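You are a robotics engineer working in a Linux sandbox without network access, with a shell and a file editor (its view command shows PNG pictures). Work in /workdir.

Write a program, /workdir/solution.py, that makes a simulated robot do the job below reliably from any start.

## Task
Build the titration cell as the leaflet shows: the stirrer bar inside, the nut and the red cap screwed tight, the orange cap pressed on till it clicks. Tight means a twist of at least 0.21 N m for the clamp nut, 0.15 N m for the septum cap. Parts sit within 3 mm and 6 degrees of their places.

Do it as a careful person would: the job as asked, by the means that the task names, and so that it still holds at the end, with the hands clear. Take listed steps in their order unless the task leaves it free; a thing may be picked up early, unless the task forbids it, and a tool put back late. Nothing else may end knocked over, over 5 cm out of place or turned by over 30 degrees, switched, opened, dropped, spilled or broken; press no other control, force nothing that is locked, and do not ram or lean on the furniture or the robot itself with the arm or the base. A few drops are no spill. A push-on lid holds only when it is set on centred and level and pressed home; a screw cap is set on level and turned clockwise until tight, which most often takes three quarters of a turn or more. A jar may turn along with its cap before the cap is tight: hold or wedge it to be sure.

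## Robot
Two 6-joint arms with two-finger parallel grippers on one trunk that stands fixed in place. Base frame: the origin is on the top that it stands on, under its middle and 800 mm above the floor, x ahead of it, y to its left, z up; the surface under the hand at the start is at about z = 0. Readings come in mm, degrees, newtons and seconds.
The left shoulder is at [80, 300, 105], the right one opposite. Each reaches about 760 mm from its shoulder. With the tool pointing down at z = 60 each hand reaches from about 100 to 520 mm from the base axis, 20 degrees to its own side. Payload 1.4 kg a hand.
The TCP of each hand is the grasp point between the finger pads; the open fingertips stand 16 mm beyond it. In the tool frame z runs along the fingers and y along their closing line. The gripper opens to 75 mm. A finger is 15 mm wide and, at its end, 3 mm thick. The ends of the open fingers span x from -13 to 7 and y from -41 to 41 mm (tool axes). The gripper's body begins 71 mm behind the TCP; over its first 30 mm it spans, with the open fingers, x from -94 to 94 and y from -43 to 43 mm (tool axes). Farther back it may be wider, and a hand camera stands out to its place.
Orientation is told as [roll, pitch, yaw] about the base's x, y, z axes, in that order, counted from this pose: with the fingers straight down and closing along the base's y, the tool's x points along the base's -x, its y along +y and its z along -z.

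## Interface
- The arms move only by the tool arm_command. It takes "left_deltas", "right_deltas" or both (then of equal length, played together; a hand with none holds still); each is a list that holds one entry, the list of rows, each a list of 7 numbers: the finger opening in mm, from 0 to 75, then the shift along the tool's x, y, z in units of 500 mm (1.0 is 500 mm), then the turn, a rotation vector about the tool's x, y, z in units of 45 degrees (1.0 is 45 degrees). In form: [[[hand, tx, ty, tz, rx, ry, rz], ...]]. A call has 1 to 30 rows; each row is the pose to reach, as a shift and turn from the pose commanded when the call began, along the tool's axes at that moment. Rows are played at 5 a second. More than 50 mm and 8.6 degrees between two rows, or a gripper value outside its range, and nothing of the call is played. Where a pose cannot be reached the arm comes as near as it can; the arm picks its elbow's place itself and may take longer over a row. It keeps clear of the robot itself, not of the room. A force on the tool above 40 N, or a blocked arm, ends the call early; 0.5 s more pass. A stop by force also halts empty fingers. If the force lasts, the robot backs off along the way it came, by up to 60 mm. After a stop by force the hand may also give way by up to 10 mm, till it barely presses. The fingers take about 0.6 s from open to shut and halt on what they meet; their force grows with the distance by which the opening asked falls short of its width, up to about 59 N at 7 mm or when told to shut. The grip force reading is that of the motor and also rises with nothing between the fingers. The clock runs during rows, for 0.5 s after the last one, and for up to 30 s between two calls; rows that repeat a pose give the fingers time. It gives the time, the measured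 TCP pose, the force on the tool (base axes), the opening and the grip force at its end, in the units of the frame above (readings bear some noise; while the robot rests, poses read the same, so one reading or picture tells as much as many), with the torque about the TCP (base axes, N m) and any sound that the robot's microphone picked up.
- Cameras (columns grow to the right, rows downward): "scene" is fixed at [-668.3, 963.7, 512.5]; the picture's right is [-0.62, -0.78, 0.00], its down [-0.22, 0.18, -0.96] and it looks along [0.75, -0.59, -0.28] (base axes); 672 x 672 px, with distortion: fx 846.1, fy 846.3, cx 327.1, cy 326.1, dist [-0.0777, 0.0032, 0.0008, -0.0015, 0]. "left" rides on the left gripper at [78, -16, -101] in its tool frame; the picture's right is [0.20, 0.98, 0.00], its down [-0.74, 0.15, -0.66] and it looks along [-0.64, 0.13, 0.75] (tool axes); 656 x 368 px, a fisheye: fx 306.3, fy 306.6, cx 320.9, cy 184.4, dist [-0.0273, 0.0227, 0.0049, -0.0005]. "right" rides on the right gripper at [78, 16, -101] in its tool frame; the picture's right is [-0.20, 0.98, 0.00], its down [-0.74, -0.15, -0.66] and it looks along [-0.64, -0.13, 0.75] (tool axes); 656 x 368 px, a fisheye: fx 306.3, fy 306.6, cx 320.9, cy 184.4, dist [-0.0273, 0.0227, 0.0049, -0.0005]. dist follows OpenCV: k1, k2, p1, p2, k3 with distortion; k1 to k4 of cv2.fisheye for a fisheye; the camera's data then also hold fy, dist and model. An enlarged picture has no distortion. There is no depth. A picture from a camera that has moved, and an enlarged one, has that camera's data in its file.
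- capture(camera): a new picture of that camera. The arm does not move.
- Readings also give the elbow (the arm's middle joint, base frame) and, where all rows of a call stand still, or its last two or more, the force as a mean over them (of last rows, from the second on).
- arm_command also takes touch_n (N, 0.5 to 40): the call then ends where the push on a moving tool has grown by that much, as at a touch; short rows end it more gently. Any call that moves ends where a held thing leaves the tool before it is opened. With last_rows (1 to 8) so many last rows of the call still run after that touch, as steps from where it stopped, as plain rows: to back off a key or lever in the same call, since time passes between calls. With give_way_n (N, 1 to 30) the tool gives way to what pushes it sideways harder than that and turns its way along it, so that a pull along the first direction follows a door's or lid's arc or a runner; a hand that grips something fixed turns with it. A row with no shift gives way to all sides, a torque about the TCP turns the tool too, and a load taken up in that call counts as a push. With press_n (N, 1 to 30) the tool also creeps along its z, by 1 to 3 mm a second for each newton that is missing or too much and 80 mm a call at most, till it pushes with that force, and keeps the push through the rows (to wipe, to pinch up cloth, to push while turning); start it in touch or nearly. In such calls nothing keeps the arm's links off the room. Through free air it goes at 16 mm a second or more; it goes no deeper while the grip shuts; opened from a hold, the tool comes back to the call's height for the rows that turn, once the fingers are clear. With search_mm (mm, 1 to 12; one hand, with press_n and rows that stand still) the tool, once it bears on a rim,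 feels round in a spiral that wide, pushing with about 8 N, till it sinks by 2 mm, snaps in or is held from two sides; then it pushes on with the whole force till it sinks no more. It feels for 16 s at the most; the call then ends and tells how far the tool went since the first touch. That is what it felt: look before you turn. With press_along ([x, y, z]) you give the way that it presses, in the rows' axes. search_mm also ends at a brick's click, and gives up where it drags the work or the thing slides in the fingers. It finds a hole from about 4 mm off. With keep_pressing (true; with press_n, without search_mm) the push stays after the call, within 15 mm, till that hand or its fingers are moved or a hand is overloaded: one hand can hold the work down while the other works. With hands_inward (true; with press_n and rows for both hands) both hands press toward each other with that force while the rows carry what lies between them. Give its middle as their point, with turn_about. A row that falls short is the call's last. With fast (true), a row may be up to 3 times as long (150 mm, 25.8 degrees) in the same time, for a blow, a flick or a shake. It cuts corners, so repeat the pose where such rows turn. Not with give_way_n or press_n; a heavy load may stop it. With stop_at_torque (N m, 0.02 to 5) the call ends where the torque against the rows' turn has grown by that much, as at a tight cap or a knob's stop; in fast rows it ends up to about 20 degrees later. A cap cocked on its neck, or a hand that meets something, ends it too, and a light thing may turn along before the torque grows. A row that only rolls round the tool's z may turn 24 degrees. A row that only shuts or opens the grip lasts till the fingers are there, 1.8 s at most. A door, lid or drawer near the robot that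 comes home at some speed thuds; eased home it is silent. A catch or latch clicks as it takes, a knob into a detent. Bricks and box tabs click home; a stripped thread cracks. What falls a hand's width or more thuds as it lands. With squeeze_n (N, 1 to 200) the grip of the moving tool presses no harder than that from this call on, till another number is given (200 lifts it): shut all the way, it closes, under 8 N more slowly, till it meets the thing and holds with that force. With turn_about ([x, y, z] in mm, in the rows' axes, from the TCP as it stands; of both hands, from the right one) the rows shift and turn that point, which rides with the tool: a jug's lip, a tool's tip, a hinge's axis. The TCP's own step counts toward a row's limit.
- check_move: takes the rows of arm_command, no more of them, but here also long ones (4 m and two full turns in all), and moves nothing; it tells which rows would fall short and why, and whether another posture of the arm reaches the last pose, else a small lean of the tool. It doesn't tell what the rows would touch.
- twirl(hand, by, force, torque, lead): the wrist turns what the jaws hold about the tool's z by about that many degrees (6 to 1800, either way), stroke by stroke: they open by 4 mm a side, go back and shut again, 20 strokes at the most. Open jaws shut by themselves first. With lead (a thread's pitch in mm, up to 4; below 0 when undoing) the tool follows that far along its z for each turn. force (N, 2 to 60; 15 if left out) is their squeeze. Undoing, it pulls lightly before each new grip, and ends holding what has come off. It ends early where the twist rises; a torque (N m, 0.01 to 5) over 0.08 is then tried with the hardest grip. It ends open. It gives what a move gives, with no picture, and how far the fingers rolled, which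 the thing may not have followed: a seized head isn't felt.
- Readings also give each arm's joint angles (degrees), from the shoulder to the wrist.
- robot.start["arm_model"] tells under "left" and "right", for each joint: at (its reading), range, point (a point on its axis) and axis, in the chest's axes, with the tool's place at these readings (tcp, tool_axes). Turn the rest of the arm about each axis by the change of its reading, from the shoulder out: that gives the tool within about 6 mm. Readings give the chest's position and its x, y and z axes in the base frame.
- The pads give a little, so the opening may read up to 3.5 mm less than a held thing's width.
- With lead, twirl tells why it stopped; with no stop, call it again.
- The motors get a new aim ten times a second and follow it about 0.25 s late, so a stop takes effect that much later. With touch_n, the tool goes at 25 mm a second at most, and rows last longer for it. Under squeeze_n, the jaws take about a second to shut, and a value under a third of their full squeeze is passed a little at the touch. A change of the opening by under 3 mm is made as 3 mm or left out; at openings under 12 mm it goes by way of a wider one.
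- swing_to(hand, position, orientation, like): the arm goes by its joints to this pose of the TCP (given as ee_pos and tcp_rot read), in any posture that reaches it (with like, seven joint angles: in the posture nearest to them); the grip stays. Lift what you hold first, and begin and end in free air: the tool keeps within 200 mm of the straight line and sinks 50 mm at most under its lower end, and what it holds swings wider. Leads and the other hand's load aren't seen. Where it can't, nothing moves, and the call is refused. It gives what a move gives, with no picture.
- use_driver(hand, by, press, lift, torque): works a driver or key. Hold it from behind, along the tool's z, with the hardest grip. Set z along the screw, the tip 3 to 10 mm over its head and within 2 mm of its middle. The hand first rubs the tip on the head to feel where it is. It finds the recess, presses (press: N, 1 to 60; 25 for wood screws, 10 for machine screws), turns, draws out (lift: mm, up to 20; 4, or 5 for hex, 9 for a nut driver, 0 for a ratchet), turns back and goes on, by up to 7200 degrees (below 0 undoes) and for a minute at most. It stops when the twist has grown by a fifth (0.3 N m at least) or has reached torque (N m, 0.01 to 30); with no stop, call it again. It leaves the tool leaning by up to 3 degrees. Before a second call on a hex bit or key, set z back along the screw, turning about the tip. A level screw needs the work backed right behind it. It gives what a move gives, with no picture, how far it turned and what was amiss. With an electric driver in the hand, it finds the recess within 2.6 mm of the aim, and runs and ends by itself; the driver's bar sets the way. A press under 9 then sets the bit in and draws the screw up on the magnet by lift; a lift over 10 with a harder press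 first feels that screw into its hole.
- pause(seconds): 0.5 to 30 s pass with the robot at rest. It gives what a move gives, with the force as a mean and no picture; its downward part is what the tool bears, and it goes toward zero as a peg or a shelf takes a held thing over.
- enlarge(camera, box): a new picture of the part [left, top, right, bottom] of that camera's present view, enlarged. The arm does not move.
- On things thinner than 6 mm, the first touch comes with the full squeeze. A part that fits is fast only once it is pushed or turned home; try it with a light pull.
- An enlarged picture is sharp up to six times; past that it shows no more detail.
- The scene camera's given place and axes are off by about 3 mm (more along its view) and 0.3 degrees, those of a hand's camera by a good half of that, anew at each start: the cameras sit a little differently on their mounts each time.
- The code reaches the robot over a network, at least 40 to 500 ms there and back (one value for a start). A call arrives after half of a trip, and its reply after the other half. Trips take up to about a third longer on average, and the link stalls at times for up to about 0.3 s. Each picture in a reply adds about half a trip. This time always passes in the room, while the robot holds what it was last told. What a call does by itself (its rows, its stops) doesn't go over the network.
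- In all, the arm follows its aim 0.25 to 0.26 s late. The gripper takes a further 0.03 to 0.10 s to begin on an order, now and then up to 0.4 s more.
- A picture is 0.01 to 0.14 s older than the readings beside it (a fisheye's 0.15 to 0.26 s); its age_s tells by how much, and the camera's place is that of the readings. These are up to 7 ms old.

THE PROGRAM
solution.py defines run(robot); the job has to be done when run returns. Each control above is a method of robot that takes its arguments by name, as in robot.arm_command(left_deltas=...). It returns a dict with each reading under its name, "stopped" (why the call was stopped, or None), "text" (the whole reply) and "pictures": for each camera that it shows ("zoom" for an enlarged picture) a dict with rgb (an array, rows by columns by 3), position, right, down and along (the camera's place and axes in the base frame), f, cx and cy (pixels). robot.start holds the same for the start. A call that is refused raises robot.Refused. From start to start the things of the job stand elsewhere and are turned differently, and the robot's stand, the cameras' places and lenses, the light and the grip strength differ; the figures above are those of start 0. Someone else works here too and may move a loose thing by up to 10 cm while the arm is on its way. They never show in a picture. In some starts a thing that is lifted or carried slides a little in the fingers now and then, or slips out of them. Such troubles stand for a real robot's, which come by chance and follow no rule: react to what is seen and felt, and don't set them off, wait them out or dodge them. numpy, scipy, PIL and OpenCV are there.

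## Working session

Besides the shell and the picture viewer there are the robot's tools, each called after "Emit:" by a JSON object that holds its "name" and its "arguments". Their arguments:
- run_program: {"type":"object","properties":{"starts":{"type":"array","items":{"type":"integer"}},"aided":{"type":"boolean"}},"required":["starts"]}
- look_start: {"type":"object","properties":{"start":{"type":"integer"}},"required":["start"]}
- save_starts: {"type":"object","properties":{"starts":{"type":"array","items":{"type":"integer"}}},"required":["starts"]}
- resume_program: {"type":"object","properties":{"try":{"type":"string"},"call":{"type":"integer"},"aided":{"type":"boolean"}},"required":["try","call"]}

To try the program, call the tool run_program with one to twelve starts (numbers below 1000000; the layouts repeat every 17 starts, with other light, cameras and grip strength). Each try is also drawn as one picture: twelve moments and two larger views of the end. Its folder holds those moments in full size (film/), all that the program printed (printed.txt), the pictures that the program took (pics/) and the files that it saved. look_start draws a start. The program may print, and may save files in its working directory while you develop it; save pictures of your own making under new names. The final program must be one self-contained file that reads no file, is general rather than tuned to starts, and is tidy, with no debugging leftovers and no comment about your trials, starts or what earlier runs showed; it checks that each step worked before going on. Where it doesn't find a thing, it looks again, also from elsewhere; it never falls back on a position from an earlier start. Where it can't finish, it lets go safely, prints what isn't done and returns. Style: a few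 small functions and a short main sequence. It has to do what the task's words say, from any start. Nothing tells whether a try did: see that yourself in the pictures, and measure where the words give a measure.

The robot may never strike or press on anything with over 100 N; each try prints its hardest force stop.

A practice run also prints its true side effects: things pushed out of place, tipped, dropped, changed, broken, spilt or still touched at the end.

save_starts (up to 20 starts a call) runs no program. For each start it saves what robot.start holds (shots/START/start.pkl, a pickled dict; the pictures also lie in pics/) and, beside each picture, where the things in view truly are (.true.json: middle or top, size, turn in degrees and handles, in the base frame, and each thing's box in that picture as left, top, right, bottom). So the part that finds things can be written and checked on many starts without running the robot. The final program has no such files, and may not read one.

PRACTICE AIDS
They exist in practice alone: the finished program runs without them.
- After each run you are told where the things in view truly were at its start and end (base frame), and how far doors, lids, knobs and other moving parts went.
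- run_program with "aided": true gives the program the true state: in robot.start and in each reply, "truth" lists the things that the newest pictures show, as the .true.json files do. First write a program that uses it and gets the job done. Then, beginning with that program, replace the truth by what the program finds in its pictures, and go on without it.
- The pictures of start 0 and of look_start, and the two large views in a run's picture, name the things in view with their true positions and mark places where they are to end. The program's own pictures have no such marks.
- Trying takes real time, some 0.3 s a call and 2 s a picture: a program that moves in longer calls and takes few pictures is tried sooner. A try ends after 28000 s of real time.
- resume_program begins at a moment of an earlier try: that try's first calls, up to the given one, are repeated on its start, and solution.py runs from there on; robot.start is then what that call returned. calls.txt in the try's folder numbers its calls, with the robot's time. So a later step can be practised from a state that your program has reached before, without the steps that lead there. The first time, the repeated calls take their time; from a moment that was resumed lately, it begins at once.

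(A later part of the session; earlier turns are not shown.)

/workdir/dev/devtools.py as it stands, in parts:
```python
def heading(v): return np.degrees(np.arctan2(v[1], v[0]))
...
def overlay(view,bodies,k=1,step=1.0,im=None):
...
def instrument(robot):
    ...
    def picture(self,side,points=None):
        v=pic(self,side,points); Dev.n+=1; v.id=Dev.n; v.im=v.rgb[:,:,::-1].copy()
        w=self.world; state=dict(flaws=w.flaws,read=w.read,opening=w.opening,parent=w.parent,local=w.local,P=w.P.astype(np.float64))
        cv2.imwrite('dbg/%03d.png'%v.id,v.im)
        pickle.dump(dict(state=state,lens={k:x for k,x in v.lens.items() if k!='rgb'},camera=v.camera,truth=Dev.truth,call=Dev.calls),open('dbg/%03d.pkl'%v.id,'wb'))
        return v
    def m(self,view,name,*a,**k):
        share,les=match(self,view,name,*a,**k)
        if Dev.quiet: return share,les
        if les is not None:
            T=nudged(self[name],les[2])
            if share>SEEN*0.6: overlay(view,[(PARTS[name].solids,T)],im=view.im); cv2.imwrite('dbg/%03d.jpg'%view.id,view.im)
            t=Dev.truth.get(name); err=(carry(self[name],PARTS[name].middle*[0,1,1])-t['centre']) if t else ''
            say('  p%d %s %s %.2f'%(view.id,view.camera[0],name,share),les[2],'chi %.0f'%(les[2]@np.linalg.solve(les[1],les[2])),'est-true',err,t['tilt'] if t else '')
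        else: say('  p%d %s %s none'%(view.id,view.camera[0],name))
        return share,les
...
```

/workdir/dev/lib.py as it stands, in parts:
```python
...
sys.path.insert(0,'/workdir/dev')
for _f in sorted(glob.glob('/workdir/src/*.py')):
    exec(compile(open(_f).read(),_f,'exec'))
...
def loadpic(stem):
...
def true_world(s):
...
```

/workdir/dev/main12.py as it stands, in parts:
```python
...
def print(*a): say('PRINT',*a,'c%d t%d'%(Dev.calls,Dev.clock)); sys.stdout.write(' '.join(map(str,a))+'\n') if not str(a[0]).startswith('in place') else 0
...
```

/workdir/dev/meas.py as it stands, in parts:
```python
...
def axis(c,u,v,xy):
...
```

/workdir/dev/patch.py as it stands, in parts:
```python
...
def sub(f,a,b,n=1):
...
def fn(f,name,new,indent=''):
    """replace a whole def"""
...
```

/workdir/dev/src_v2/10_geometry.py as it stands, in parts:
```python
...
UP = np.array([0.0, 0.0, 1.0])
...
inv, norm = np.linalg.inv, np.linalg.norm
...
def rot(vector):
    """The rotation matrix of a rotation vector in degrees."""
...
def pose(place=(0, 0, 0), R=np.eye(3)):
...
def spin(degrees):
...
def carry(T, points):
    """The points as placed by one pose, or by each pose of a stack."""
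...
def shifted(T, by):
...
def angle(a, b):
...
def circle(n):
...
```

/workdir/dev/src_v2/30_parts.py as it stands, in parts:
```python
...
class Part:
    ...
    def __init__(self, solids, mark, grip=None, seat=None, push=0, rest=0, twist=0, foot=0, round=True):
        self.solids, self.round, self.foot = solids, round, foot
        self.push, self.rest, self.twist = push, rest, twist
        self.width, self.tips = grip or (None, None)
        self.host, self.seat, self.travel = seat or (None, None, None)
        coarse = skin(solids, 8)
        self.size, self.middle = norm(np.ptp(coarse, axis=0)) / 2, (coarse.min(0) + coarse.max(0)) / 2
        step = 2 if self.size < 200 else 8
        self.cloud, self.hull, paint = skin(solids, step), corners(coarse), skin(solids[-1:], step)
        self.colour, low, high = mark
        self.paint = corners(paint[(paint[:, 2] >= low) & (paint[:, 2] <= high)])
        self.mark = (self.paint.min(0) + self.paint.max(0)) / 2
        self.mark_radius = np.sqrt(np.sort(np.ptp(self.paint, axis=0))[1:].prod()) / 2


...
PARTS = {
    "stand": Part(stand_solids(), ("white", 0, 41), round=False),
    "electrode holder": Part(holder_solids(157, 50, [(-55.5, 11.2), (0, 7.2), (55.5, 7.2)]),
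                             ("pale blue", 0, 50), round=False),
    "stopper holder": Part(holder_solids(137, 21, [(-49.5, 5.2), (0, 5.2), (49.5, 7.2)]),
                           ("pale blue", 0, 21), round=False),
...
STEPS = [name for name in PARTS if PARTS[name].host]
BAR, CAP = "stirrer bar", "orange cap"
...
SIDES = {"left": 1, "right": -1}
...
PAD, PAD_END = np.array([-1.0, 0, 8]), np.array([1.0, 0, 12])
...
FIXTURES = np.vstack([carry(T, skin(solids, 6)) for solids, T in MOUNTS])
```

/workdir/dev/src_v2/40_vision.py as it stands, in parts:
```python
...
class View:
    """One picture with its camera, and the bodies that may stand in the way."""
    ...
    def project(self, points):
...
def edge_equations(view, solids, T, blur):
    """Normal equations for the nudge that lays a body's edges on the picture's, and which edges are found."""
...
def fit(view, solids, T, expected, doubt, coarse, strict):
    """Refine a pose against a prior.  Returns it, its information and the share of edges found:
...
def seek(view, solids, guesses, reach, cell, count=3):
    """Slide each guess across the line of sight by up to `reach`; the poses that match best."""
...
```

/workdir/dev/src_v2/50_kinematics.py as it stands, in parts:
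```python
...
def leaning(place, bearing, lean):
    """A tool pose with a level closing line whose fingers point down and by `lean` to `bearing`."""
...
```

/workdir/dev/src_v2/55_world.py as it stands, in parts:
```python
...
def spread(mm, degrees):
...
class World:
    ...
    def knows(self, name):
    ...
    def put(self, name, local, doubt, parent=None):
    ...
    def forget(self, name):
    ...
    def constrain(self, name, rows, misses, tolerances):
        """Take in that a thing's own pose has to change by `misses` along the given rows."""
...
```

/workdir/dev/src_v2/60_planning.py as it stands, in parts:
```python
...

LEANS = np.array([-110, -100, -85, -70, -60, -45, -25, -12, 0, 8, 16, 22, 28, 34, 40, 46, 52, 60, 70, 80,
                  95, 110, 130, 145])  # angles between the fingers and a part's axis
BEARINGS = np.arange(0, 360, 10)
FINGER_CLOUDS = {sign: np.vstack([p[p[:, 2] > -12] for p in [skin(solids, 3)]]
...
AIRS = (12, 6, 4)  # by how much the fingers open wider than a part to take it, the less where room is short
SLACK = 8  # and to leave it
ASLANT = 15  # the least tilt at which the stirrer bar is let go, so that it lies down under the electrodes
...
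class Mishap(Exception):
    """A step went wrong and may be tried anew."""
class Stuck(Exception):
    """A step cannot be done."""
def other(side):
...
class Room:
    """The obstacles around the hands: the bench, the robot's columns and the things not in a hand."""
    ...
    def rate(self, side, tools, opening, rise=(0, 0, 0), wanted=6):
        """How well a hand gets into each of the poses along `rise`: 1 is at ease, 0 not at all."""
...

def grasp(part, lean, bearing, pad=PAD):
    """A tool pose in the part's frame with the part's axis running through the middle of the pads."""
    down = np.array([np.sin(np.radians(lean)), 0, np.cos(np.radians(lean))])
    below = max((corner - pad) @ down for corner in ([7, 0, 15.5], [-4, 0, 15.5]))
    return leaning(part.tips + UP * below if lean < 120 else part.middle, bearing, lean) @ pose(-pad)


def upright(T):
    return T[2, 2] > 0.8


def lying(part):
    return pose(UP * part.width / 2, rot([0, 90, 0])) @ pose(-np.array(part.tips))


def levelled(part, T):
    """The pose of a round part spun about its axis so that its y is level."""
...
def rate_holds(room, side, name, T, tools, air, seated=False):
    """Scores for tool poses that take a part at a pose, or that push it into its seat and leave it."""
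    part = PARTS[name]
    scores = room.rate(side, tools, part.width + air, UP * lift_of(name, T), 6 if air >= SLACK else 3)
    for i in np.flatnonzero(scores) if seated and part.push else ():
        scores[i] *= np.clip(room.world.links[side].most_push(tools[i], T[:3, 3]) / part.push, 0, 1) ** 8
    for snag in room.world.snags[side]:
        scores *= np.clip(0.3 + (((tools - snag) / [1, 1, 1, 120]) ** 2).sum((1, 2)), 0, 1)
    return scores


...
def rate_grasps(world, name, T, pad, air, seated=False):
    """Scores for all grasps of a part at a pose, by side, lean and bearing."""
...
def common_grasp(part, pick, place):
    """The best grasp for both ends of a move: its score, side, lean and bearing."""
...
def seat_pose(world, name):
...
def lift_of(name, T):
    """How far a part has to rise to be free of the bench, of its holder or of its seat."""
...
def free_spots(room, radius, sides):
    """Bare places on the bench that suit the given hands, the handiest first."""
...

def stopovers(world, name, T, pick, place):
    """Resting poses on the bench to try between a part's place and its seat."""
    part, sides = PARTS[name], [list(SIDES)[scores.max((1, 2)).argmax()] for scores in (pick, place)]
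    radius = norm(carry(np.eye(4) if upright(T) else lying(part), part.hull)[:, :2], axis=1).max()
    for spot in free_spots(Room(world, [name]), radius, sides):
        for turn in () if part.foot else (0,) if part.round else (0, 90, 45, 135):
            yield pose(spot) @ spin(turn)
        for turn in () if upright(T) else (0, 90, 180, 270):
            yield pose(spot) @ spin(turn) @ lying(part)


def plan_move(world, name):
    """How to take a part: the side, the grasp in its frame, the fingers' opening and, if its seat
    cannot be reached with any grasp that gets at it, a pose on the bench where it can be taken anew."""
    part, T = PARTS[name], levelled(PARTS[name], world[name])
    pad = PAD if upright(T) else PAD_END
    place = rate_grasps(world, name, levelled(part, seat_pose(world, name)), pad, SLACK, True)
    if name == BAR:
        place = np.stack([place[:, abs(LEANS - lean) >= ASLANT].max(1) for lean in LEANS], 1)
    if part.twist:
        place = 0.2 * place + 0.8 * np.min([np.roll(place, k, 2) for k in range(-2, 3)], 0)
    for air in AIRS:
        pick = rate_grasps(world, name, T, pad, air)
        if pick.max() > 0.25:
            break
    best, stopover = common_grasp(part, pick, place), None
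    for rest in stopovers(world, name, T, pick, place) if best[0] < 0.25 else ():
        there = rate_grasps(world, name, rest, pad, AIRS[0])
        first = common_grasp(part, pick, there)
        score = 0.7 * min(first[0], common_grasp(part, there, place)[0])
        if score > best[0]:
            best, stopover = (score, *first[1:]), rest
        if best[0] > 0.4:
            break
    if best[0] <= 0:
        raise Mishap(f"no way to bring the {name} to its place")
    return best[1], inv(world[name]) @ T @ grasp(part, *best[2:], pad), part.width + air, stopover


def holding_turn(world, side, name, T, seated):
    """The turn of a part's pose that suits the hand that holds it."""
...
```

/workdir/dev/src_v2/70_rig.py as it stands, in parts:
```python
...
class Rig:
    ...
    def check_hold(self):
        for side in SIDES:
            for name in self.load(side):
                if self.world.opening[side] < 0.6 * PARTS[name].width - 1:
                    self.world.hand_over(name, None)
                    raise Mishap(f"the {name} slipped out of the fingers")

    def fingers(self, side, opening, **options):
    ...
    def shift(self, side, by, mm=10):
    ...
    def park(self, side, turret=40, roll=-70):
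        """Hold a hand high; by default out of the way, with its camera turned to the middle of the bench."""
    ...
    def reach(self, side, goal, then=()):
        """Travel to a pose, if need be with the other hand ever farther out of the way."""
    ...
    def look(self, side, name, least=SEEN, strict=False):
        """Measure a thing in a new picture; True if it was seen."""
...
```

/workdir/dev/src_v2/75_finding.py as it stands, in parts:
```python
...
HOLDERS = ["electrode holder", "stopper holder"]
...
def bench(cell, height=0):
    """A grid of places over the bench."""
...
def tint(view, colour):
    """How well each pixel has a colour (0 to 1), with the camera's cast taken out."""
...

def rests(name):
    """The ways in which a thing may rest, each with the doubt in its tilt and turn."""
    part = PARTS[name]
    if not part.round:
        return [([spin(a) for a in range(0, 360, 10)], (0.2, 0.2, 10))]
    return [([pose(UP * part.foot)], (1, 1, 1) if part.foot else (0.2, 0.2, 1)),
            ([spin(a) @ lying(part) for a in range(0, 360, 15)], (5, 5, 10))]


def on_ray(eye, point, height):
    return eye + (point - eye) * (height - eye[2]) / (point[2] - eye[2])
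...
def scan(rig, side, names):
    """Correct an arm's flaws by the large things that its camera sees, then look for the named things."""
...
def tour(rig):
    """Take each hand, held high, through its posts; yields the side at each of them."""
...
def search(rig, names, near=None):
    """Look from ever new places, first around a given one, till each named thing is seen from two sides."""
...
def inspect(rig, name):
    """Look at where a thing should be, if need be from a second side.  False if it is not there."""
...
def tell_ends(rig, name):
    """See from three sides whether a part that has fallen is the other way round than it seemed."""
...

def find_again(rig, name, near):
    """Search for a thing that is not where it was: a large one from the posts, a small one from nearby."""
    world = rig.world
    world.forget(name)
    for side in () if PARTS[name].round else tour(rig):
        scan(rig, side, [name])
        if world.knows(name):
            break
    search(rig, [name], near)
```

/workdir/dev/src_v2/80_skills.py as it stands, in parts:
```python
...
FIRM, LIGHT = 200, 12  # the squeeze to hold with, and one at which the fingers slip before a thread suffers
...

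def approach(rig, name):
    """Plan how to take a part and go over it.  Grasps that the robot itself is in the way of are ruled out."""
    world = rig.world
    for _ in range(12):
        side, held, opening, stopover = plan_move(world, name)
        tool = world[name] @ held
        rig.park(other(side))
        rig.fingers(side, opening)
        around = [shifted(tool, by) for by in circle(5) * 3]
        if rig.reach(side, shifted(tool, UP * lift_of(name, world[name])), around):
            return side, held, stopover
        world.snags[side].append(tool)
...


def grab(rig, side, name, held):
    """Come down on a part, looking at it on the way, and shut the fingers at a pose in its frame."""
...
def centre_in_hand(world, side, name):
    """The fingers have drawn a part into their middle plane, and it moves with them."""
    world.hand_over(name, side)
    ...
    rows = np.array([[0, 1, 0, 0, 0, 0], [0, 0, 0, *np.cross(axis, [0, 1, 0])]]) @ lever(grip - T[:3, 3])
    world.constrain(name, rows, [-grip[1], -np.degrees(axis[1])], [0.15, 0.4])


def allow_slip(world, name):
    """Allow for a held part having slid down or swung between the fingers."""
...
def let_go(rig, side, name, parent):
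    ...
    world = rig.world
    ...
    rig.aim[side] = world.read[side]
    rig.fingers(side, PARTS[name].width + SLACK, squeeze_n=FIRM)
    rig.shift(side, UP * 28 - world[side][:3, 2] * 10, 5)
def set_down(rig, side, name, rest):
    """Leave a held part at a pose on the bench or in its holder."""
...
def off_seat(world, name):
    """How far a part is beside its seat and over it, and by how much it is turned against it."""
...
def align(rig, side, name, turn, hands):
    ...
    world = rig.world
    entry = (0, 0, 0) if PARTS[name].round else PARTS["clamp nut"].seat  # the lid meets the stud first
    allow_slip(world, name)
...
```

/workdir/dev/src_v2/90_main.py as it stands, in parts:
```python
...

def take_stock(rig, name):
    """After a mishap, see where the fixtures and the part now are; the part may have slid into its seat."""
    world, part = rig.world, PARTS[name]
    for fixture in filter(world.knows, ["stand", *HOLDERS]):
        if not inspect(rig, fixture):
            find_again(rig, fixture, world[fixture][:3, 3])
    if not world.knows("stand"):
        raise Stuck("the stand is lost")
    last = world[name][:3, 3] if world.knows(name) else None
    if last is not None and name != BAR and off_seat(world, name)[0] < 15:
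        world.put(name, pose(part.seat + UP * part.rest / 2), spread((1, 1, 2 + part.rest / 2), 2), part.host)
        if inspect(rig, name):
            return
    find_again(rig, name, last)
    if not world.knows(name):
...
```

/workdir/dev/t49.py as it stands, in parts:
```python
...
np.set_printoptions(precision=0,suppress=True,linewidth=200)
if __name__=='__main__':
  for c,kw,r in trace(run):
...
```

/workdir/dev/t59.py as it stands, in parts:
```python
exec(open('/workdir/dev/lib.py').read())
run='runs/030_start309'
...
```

```bash
cd /workdir; python3 - <<'E'
exec(open('dev/lib.py').read())
ims=[]
for f in ('runs/032_start327/pics/966_right','start0/pics/000_scene'):
    p=loadpic(f); v=View(p); im=cv2.resize(v.rgb[:,:,::-1].copy(),None,fx=1.5,fy=1.5)
    for x,c in ((600,(0,255,0)),(700,(0,255,255)),(800,(0,0,255))):
        for y in range(-1200,1200,25):
            u=v.project(np.array([x,y,0.]))*1.5
            if abs(u).max()<2000: cv2.circle(im,(int(u[0]),int(u[1])),2,c,-1)
    ims.append(im)
H=max(i.shape[0] for i in ims); cv2.imwrite('/tmp/a.png',np.hstack([np.pad(i,((0,H-i.shape[0]),(0,0),(0,0))) for i in ims])[:800])
E
```

```text
(no output)
```

View /tmp/a.png

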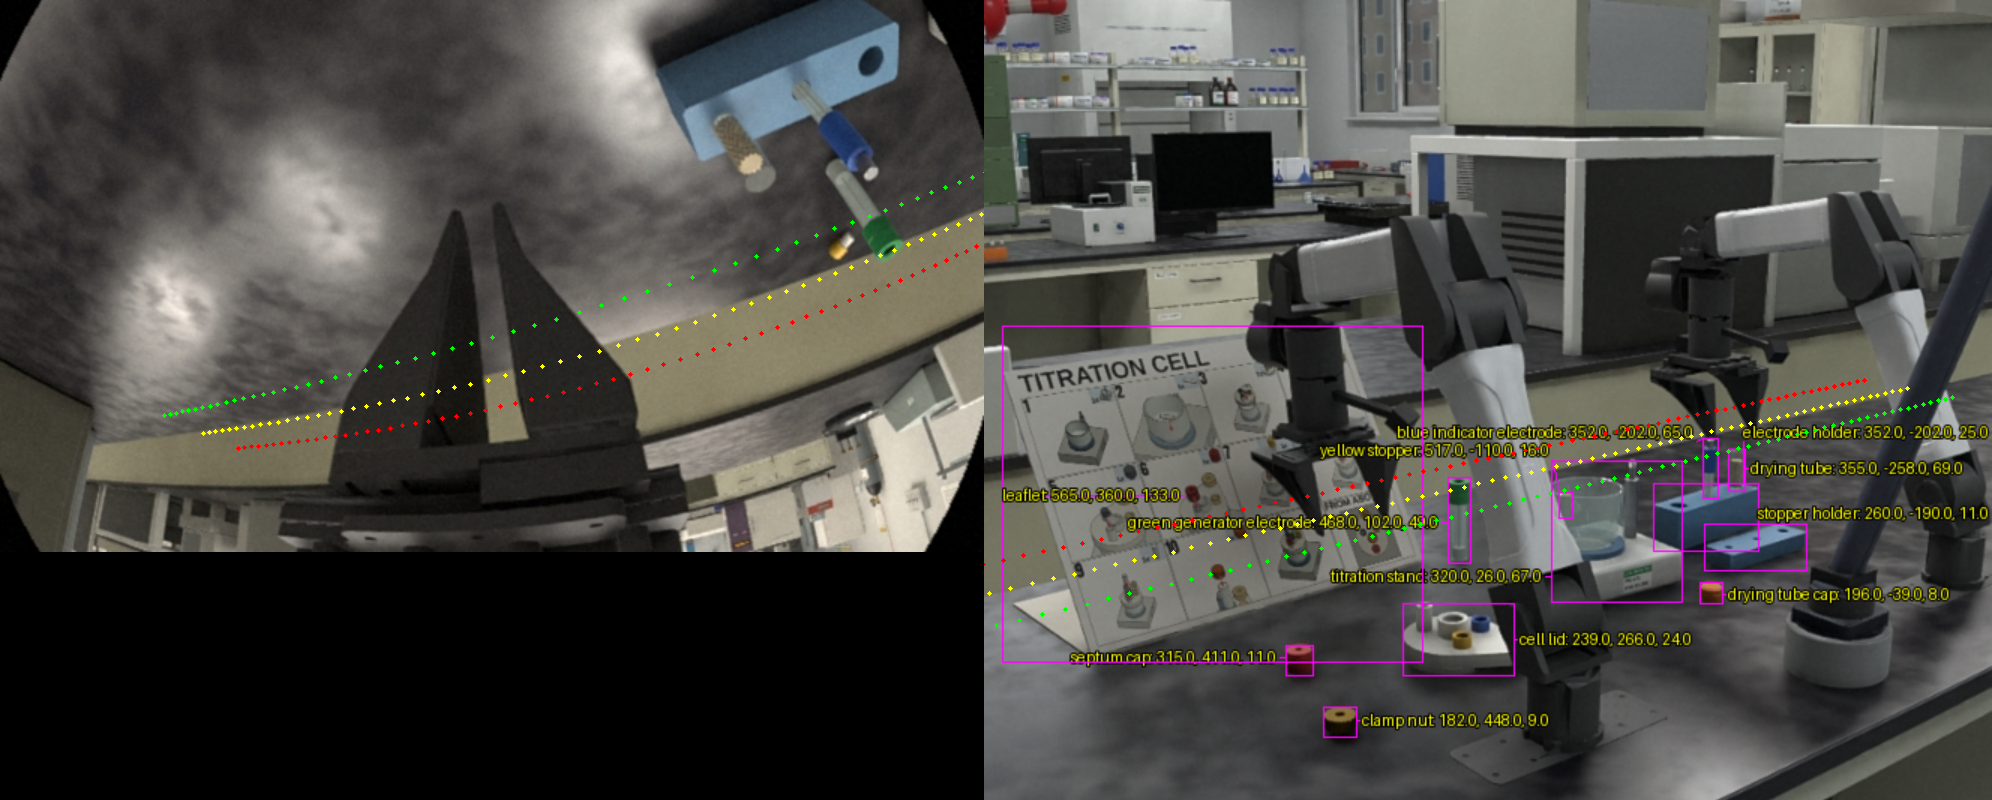

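```bash
cd /workdir; sed -i "s#glob.glob('/workdir/src/\*.py')#glob.glob(__import__('os').environ.get('SRC','/workdir/src')+'/*.py')#" dev/lib.py; head -5 dev/lib.py | tail -3
python3 - <<'PY'
exec(open('/workdir/dev/patch.py').read())
sub('30_parts.py','''        self.colour, low, high = mark
''','''        self.length = self.cloud[:, 2].max()
        self.colour, low, high = mark
''')
sub('60_planning.py','''LEANS = np.array([-110, -100, -85, -70, -60, -45, -25, -12, 0, 8, 16, 22, 28, 34, 40, 46, 52, 60, 70, 80,
                  95, 110, 130, 145])  # angles between the fingers and a part's axis
''','''LEANS = np.array([-140, -133, -110, -100, -90, -85, -70, -60, -45, -25, -12, 0, 8, 16, 22, 28, 34, 40, 46, 52, 60, 70,
                  80, 90, 95, 110, 130, 145, 154, 160])  # angles between the fingers and a part's axis
''')
fn('60_planning.py','grasp','''
def grasp(part, lean, bearing, pad=PAD):
    """A tool pose in the part's frame: by its sides or, at a lean of 90 degrees, by its ends."""
    if abs(lean) == 90:
        return leaning(part.middle, bearing, lean) @ spin(90) @ pose(-pad)
    down = np.array([np.sin(np.radians(lean)), 0, np.cos(np.radians(lean))])
    below = max((corner - pad) @ down for corner in ([7, 0, 15.5], [-4, 0, 15.5]))
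    return leaning(part.tips + UP * max(below, part.middle[2] - part.tips[2]), bearing, lean) @ pose(-pad)


def span(part, holds):
    """How wide a part is between the fingers, for tool poses in its frame."""
    return np.where(abs(holds[..., 2, 1]) > 0.7, part.length, part.width)
''')
fn('60_planning.py','lying','''
def headlong(T):
    return T[2, 2] < -0.8


def tipped(part, degrees):
    """The pose of a round part that is tipped over by an angle and touches the bench."""
    T = pose(R=rot([0, degrees, 0])) @ pose(-np.array(part.tips))
    return shifted(T, -UP * carry(T, part.cloud)[:, 2].min())
''')
sub('60_planning.py','''    part = PARTS[name]
    scores = room.rate(side, tools, part.width + air, UP * lift_of(name, T), 6 if air >= SLACK else 3)
''','''    part, scores = PARTS[name], np.zeros(len(tools))
    openings = span(part, inv(T) @ tools) + air
    for opening in set(openings[openings <= 75]):
        alike = openings == opening
        scores[alike] = room.rate(side, tools[alike], opening, UP * lift_of(name, T), 6 if air >= SLACK else 3)
''')
fn('60_planning.py','stopovers','''
def stopovers(world, name, T, pick, place):
    """Poses in which to leave a part on its way.  One that is upside down is left so that it topples."""
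    part, sides = PARTS[name], [list(SIDES)[scores.max((1, 2)).argmax()] for scores in (pick, place)]
    if upright(T):
        ways = [] if part.foot else [spin(turn) for turn in ((0,) if part.round else (0, 90, 45, 135))]
    else:
        ways = [spin(turn) @ tipped(part, 108 if headlong(T) else 90) for turn in (0, 90, 180, 270)]
    radius = max((norm(carry(way, part.hull)[:, :2], axis=1).max() for way in ways), default=0)
    return [pose(spot) @ way for spot in free_spots(Room(world, [name]), radius, sides) for way in ways]
''')
fn('60_planning.py','plan_move','''
def rate_seat(world, name, pad):
    """Scores for all grasps of a part in its seat."""
    part = PARTS[name]
    scores = rate_grasps(world, name, levelled(part, seat_pose(world, name)), pad, SLACK, True)
    if name == BAR:
        return np.stack([scores[:, abs(LEANS - lean) >= ASLANT].max(1) * (abs(lean) != 90) for lean in LEANS], 1)
    if part.twist:
        return 0.2 * scores + 0.8 * np.min([np.roll(scores, k, 2) for k in range(-2, 3)], 0)
    return scores


def plan_move(world, name, aside=False):
    """How to take a part, if at all: the side, the grasp in its frame, the fingers' opening and, if it is
    to be put aside or no grasp suits both it and its seat, a pose on the bench where to leave it."""
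    part, T = PARTS[name], levelled(PARTS[name], world[name])
    pad = PAD if upright(T) else PAD_END
    for air in AIRS:
        pick = rate_grasps(world, name, T, pad, air)
        if pick.max() > 0.25:
            break
    place = pick * 0 if aside else rate_seat(world, name, pad)
    best, stopover = common_grasp(part, pick, place), None
    for rest in stopovers(world, name, T, pick, pick if aside else place) if best[0] < 0.25 and pick.any() else ():
        there = rate_grasps(world, name, rest, pad, AIRS[0])
        first = common_grasp(part, pick, there)
        score = 0.7 * min(first[0], 1 if aside or headlong(T) else common_grasp(part, there, place)[0])
        if score > best[0]:
            best, stopover = (score, *first[1:]), rest
        if best[0] > 0.4:
            break
    if best[0] <= 0:
        return None
    held = grasp(part, *best[2:], pad)
    return best[1], inv(world[name]) @ T @ held, float(span(part, held)) + air, stopover


def in_the_way(world, name):
    """The loose part, if any, that keeps the hands from another and can itself be put aside."""
    loose = [thing for thing in STEPS if thing != name and world.knows(thing) and not world.parent[thing]]
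    for thing in sorted(loose, key=lambda thing: norm((world[thing] - world[name])[:2, 3]))[:3]:
        T = world.local.pop(thing)
        cleared = plan_move(world, name)
        world.local[thing] = T
        if cleared and plan_move(world, thing, True):
            return thing
    return None
''')
sub('75_finding.py','lying(part)','tipped(part, 90)')
PY
cat > dev/t60.py <<'E'
"""Monte Carlo: which rests after a slip have a plan"""
exec(open('/workdir/dev/lib.py').read())
NEW='tipped' in globals()
def tip(part,d):
    T=pose(R=rot([0,d,0]))@pose(-np.array(part.tips)); return shifted(T,-UP*carry(T,part.cloud)[:,2].min())
def plan(w,n,*a):
    try: return plan_move(w,n,*a)
    except Mishap: return None
def case(seed):
    g=np.random.default_rng(seed); s=seed%17; w=true_world(s); n=g.choice([x for x in STEPS if x!='lid']); p=PARTS[n]
    for m in STEPS[:STEPS.index(n)]:
        w.put(m,pose(PARTS[m].seat),spread(1,1),PARTS[m].host)
    if n!=BAR: w.forget(BAR)
    start=w[n][:3,3]*[1,1,0]; w.forget(n); room=Room(w)
    short=p.size<25 and n!=BAR
    d=g.choice([90,0,180],p=[.6,.15,.25]) if short else 90
    for _ in range(50):
        h=g.uniform(0,360); u=np.array([np.cos(np.radians(h)),np.sin(np.radians(h)),0]); far=g.exponential(130 if d==90 else 60)
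        way=spin(h+90*g.choice([-1,1])+g.normal()*15)@tip(p,d); T=None
        for k in np.arange(0,far+1,2.0):
            C=pose(start+u*k)@way
            if room.tree.query(carry(C,p.cloud[::3]))[0].min()<1.5:
                if T is not None: break
            else: T=C
        if T is not None and -130<T[0,3]<680: break
    w.put(n,T,spread(1,1)); return s,w,n,d
def solve(w,n):
    out=''
    for _ in range(5):
        r=plan(w,n)
        if not r and NEW:
            m=in_the_way(w,n)
            if m: w.local[m]=plan(w,m,True)[3]; out+='aside(%s) '%m; continue
        if not r: return False,out
        out+='%s%d/%.0f '%(r[0][0],angle(r[1][:3,2],-UP),r[2])
        if r[3] is None: return True,out
        T=r[3]
        if -0.8<T[2,2]<-0.1: T=pose(T[:3,3]*[1,1,0])@spin(heading(T[:3,2]))@tip(PARTS[n],90)
        w.local[n]=T
    return False,out
if __name__=='__main__':
    for seed in eval(sys.argv[1]):
        s,w,n,d=case(seed); at=w[n][:2,3].round(); t=time.time(); ok,out=solve(w,n)
        builtins.print(seed,s,n,d,at,'OK' if ok else 'NO',out,'%.0fs'%(time.time()-t),flush=True)
E
export OMP_NUM_THREADS=1 OPENBLAS_NUM_THREADS=1
(SRC=/workdir/dev/src_v2 timeout 560 python3 dev/t60.py 'range(150)' > /tmp/mc_old.txt 2>&1 &  timeout 560 python3 dev/t60.py 'range(150)' > /tmp/mc_new.txt 2>&1; wait); for f in old new; do wc -l /tmp/mc_$f.txt; grep -c ' NO ' /tmp/mc_$f.txt; done; grep -v ' OK ' /tmp/mc_new.txt | cut -c1-120
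```

```text
for _f in sorted(glob.glob(__import__('os').environ.get('SRC','/workdir/src')+'/*.py')):
    exec(compile(open(_f).read(),_f,'exec'))
exec(compile(open('/workdir/dev/devtools.py').read(),'devtools','exec'))
93 /tmp/mc_old.txt
24
81 /tmp/mc_new.txt
11
4 4 green electrode 90 [379. -57.] NO  8s
12 12 blue electrode 90 [386. -54.] NO  11s
35 1 stirrer bar 90 [ 236. -155.] NO  29s
38 4 septum 90 [ 299. -246.] NO  21s
41 7 blue electrode 90 [397. -72.] NO  15s
42 8 stirrer bar 90 [ 373. -251.] NO  13s
49 15 stirrer bar 90 [ 292. -364.] NO  17s
53 2 green electrode 90 [ 191. -298.] NO  5s
54 3 septum 90 [ 174. -298.] NO  14s
69 1 stirrer bar 90 [ 105. -172.] NO  28s
75 7 blue electrode 90 [497. 108.] NO  13s
```

```bash
cd /workdir; cat > dev/t61.py <<'E'
src=open('/workdir/dev/t60.py').read().replace("__name__=='__main__'","0"); exec(src)
tiles=[]
for seed in eval(sys.argv[1]):
    s,w,n,d=case(seed); c=w[n][:3,3]; im=np.zeros((300,300,3),np.uint8)
    def dots(P,col):
        P=P[np.argsort(P[:,2])]
        for p in P:
            u,v=int(150-(p[1]-c[1])*.8),int(150-(p[0]-c[0])*.8)
            if 0<=u<300 and 0<=v<300: im[v:v+2,u:u+2]=np.array(col)*min(1,.35+p[2]/120)
    dots(FIXTURES,(255,120,120))
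    for m in w.things: dots(carry(w[m],PARTS[m].cloud),(255,255,255) if m!=n else (0,600,600) and (0,255,255))
    p=PARTS[n]; T=levelled(p,w[n]); info=[]
    for air in AIRS[::2]:
        k=rate_grasps(w,n,T,PAD_END,air); info.append('%.2f'%k.max())
    cv2.putText(im,'%d %s %s'%(seed,n[:7],' '.join(info)),(2,14),0,.5,(0,255,0),1); tiles.append(im)
    builtins.print(seed,n,[(list(SIDES)[a][0],int(LEANS[b]),round(k[a,b].max(),2)) for a,b in np.argwhere(k.max(2)>0)][:12])
tiles+=[tiles[0]*0]*(-len(tiles)%4); cv2.imwrite('/tmp/a.png',np.vstack([np.hstack(tiles[i:i+4]) for i in range(0,len(tiles),4)]))
E
python3 dev/t61.py '[4,12,35,38,41,42,49,53,54,69,75]' | sed 's/np.float64//g' | cut -c1-200; grep -c aside /tmp/mc_new.txt; grep ' 180 ' /tmp/mc_new.txt | head -20 | cut -c1-100
```

```text
4 green electrode []
12 blue electrode []
35 stirrer bar [('l', -90, (0.16)), ('r', 90, (0.2))]
38 septum []
41 blue electrode []
42 stirrer bar []
49 stirrer bar []
53 green electrode []
54 septum []
69 stirrer bar [('l', 90, (0.12)), ('r', -90, (0.02)), ('r', 90, (0.2))]
75 blue electrode []
0
1 1 yellow stopper 180 [ 449. -312.] OK r154/24 r110/30 l79/30  12s
7 7 orange cap 180 [332. 381.] OK l160/37 l79/37  11s
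13 13 orange cap 180 [ 356. -287.] OK r154/37 r79/37  8s
15 15 orange cap 180 [77. 97.] OK l160/37 l69/37  7s
55 4 orange cap 180 [131. -29.] OK l160/37 l79/37  8s
58 7 yellow stopper 180 [ 135. -137.] OK l154/30 l95/30 r59/30  18s
61 10 red cap 180 [260. 344.] OK l154/37 l90/33 l69/37  14s
63 12 yellow stopper 180 [564. -11.] OK l133/30 l59/30  8s
68 0 yellow stopper 180 [ 498. -147.] OK r154/30 r79/30  9s
```

View /tmp/a.png

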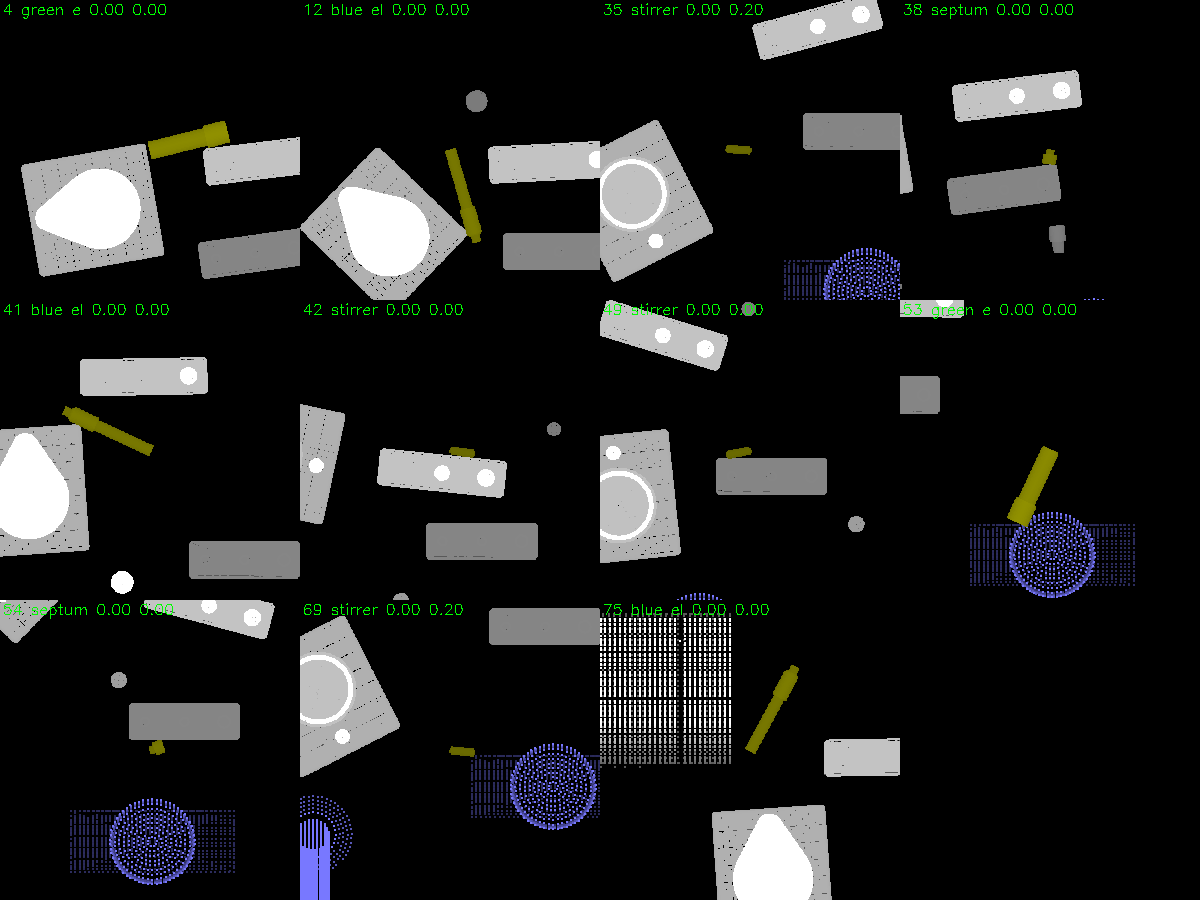

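```bash
cd /workdir; grep -n "pad\b\|PAD" src/*.py | cut -c1-150
```

```text
src/30_parts.py:121:PAD, PAD_END = np.array([-1.0, 0, 8]), np.array([1.0, 0, 12])
src/40_vision.py:122:    maps = [np.pad(m, n) for m in edge_maps(view, shrink)]
src/60_planning.py:84:def grasp(part, lean, bearing, pad=PAD):
src/60_planning.py:87:        return leaning(part.middle, bearing, lean) @ spin(90) @ pose(-pad)
src/60_planning.py:89:    below = max((corner - pad) @ down for corner in ([7, 0, 15.5], [-4, 0, 15.5]))
src/60_planning.py:90:    return leaning(part.tips + UP * max(below, part.middle[2] - part.tips[2]), bearing, lean) @ pose(-pad)
src/60_planning.py:120:def grasps(part, pad=PAD):
src/60_planning.py:121:    return np.array([grasp(part, lean, bearing, pad) for lean in LEANS for bearing in BEARINGS])
src/60_planning.py:147:def rate_grasps(world, name, T, pad, air, seated=False):
src/60_planning.py:149:    part, tools = PARTS[name], T @ grasps(PARTS[name], pad)
src/60_planning.py:208:def rate_seat(world, name, pad):
src/60_planning.py:211:    scores = rate_grasps(world, name, levelled(part, seat_pose(world, name)), pad, SLACK, True)
src/60_planning.py:223:    pad = PAD if upright(T) else PAD_END
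src/60_planning.py:225:        pick = rate_grasps(world, name, T, pad, air)
src/60_planning.py:228:    place = pick * 0 if aside else rate_seat(world, name, pad)
src/60_planning.py:231:        there = rate_grasps(world, name, rest, pad, AIRS[0])
src/60_planning.py:240:    held = grasp(part, *best[2:], pad)
src/70_rig.py:62:    def settle(self, side, goal, tolerance=0.6, point=PAD, tries=5):
```

```bash
cd /workdir; python3 - <<'PY'
exec(open('/workdir/dev/patch.py').read())
sub('30_parts.py','PAD, PAD_END = np.array([-1.0, 0, 8]), np.array([1.0, 0, 12])','PAD = np.array([-1.0, 0, 8])')
sub('60_planning.py','''    pad = PAD if upright(T) else PAD_END
''','''    pad = PAD if upright(T) else np.array([1, 0, max(12, 17.5 - part.width / 2)])  # the tips stay over the bench
''')
sub('70_rig.py','self.world.opening[side] < 0.6 * PARTS[name].width - 1','self.world.opening[side] < 0.4 * PARTS[name].width')
fn('80_skills.py','approach','''
def approach(rig, name, aside=False):
    """Plan how to take a part and go over it.  Grasps that the robot itself is in the way of are ruled out."""
    world = rig.world
    for _ in range(12):
        plan = plan_move(world, name, aside)
        if not plan:
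            break
        side, held, opening, stopover = plan
        tool = world[name] @ held
        rig.park(other(side))
        rig.fingers(side, opening)
        around = [shifted(tool, by) for by in circle(5) * 3]
        if rig.reach(side, shifted(tool, UP * lift_of(name, world[name])), around):
            return side, held, stopover
        world.snags[side].append(tool)
    raise Mishap(f"no hand gets at the {name}")
''')
fn('80_skills.py','take','''
def move(rig, name, aside=False):
    """Pick a part up.  Returns the hand, or None if the part had to be left at a stopover."""
    world = rig.world
    side, held, stopover = approach(rig, name, aside)
    grab(rig, side, name, held)
    rig.shift(side, UP * lift_of(name, world[name]), 5)
    allow_slip(world, name)
    rig.look(side, name)
    if stopover is None:
        return side
    set_down(rig, side, name, stopover @ holding_turn(world, side, name, stopover, False))
    if not upright(stopover):
        find_again(rig, name, stopover[:3, 3])
    return None


def take(rig, name):
    """Pick a part up so that it can go into its seat.  Returns the hand."""
    for _ in range(6):
        side = move(rig, name)
        if side:
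            return side
    raise Mishap(f"no hold on the {name} suits its seat")


def make_way(rig, name):
    """If another part keeps the hands from this one, put it aside."""
    thing = None if plan_move(rig.world, name) else in_the_way(rig.world, name)
    if thing:
        find_again(rig, thing, rig.world[thing][:3, 3])
        move(rig, thing, True)
''')
fn('80_skills.py','pinch','''
def width_in_hand(world, side, name):
    return float(span(PARTS[name], inv(world[name]) @ world[side]))


def pinch(rig, side, name, squeeze):
    if abs(rig.fingers(side, 0, squeeze_n=squeeze) - width_in_hand(rig.world, side, name) + 1.5) > 4:
        raise Mishap(f"the fingers missed the {name}")
''')
sub('80_skills.py','''    world.constrain(name, rows, [-grip[1], -np.degrees(axis[1])], [0.15, 0.4])
''','''    if abs(axis[1]) < 0.7:
        world.constrain(name, rows, [-grip[1], -np.degrees(axis[1])], [0.15, 0.4])
''')
sub('80_skills.py','''"""The fingers have drawn a part into their middle plane, and it moves with them."""''','''"""A part now moves with the fingers.  If they hold its sides, they have drawn it into their middle."""''')
sub('80_skills.py','rig.fingers(side, PARTS[name].width + SLACK, squeeze_n=FIRM)','rig.fingers(side, min(width_in_hand(world, side, name) + SLACK, 75), squeeze_n=FIRM)')
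# finding
fn('75_finding.py','rests','''
def rests(name):
    """The ways in which a thing may rest, each with the doubt in its tilt and turn."""
    part = PARTS[name]
    if not part.round:
        return [([spin(a) for a in range(0, 360, 10)], (0.2, 0.2, 10))]
    ways = [([pose(UP * part.foot)], (1, 1, 1) if part.foot else (0.2, 0.2, 1)),
            ([spin(a) @ tipped(part, 90) for a in range(0, 360, 15)], (5, 5, 10))]
    return ways + [([tipped(part, 180)], (0.2, 0.2, 1))] * (part.length < 40 and name != BAR)
''')
fn('75_finding.py','find_again','''
def find_again(rig, name, near):
    """Search for a thing that is not where it was: a large one from the posts, a small one from nearby."""
    world, part = rig.world, PARTS[name]
    world.forget(name)
    for side in () if part.round else tour(rig):
        scan(rig, side, [name])
        if world.knows(name):
            break
    search(rig, [name], near)
    if not world.knows(name) and name not in HOLDERS:
        raise Stuck(f"the {name} is lost")
    if part.round and name != BAR and not (part.length > 40 and upright(world[name])):
        tell_ends(rig, name)
''')
fn('90_main.py','take_stock','''
def take_stock(rig, name):
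    """After a mishap, see where the fixtures and the part now are; the part may have slid into its seat."""
    world, part = rig.world, PARTS[name]
    for fixture in filter(world.knows, ["stand", *HOLDERS]):
        if not inspect(rig, fixture):
            find_again(rig, fixture, world[fixture][:3, 3])
    last = world[name][:3, 3] if world.knows(name) else None
    if last is not None and name != BAR and off_seat(world, name)[0] < 15:
        world.put(name, pose(part.seat + UP * part.rest / 2), spread((1, 1, 2 + part.rest / 2), 2), part.host)
        if inspect(rig, name):
            return
    find_again(rig, name, last)
''')
sub('90_main.py','''                take_stock(rig, name)
''','''                take_stock(rig, name)
                make_way(rig, name)
''')
PY
sed -i 's/PAD_END/np.array([1,0,13.5])/' dev/t61.py
export OMP_NUM_THREADS=1 OPENBLAS_NUM_THREADS=1
(timeout 400 python3 dev/t60.py '[35,42,49,69]+list(range(81,130))' > /tmp/mc_a.txt 2>&1 &  timeout 400 python3 dev/t60.py 'range(130,190)' > /tmp/mc_b.txt 2>&1; wait); cat /tmp/mc_[ab].txt | wc -l; cat /tmp/mc_[ab].txt | grep -E ' NO |aside|bar|Error' | cut -c1-110
```

```text
105
35 1 stirrer bar 90 [ 236. -155.] OK r110/14  3s
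42 8 stirrer bar 90 [ 373. -251.] NO  16s
49 15 stirrer bar 90 [ 292. -364.] NO  20s
69 1 stirrer bar 90 [ 105. -172.] OK r90/36 r95/20  9s
81 13 stirrer bar 90 [ 289. -302.] OK r90/36 r95/20  12s
84 16 blue electrode 90 [ 616. -411.] NO  7s
94 9 stirrer bar 90 [ 390. -363.] OK r69/14  3s
101 16 septum 90 [ 450. -102.] NO  19s
105 3 septum 180 [ 178. -303.] NO  16s
107 5 stirrer bar 90 [  98. -191.] OK r95/14  3s
108 6 stirrer bar 90 [ 166. -423.] OK r95/20  2s
110 8 blue electrode 90 [ 297. -152.] NO  15s
113 11 septum 90 [ 370. -390.] NO  12s
116 14 septum 180 [434.   7.] NO  17s
123 4 stirrer bar 90 [ 467. -335.] OK r84/14  3s
132 13 drying tube 90 [ 627. -716.] NO  5s
133 14 yellow stopper 90 [ 373. -156.] OK aside(green electrode) r44/30 l79/30  27s
136 0 orange cap 90 [225.  -7.] NO  3s
142 6 stirrer bar 90 [ 211. -384.] NO  10s
147 11 stirrer bar 90 [ 369. -596.] OK r95/20  3s
148 12 stirrer bar 90 [301. -59.] NO  16s
157 4 stirrer bar 90 [ 516. -409.] OK r95/20  2s
160 7 stirrer bar 90 [ 336. -270.] OK r95/20  2s
165 12 blue electrode 90 [ 322. -311.] NO  12s
176 6 septum 90 [ 222. -404.] NO  21s
181 11 green electrode 90 [276.  60.] NO  6s
```

```bash
cd /workdir
cat > dev/t62.py <<'E'
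exec(open('/workdir/dev/lib.py').read())
part=PARTS['clamp nut']
def trial(stem):
    v=View(loadpic('runs/032_start322/pics/'+stem)); m=tint(v,'brass')>.5; yy,xx=np.nonzero(m)
    p=v.lens; d=v.T[:3,:3]@np.array([(xx.mean()-p['cx'])/p['f'],(yy.mean()-p['cy'])/p['f'],1]); c=on_ray(v.eye,v.eye+d,10)
    out=stem; ims=[]
    for deg in (0,180):
        way=tipped(part,deg); best=None
        for k in np.arange(.86,1.15,.04):
            T=shifted(way,v.eye+(c-v.eye)*k-carry(way,part.middle))
            for S in seek(v,part.solids,[T],8,.6,2):
                F,H,sh=fit(v,part.solids,S,S,spread(4,4),1.3,False); _,_,nr,found=edge_equations(v,part.solids,F,.15)
                if best is None or sh>best[0]: best=(sh,len(found),found.sum(),F,fit(v,part.solids,F,F,spread(.1,.1),.15,True)[2])
        out+='  %3d: share %.2f strict %.2f n %d sum-.5 %.0f'%(deg,best[0],best[4],best[1],best[2]-.5*best[1]); ims.append(cv2.resize(overlay(v,[(part.solids,best[3])]),(300,300)))
    builtins.print(out); return np.vstack(ims)
cv2.imwrite('/tmp/a.png',np.hstack([trial(s) for s in ('406_zoom','540_zoom','543_zoom','546_zoom','549_zoom','562_zoom')]))
E
python3 dev/t62.py
```

```text
406_zoom    0: share 0.77 strict 0.75 n 265 sum-.5 79  180: share 0.42 strict 0.40 n 290 sum-.5 -19
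540_zoom    0: share 0.68 strict 0.67 n 272 sum-.5 57  180: share 0.48 strict 0.43 n 295 sum-.5 1
543_zoom    0: share 0.63 strict 0.63 n 275 sum-.5 43  180: share 0.48 strict 0.47 n 295 sum-.5 6
546_zoom    0: share 0.65 strict 0.65 n 277 sum-.5 51  180: share 0.55 strict 0.51 n 296 sum-.5 24
549_zoom    0: share 0.65 strict 0.63 n 276 sum-.5 47  180: share 0.45 strict 0.44 n 295 sum-.5 -6
562_zoom    0: share 0.73 strict 0.72 n 265 sum-.5 70  180: share 0.56 strict 0.58 n 295 sum-.5 27
```

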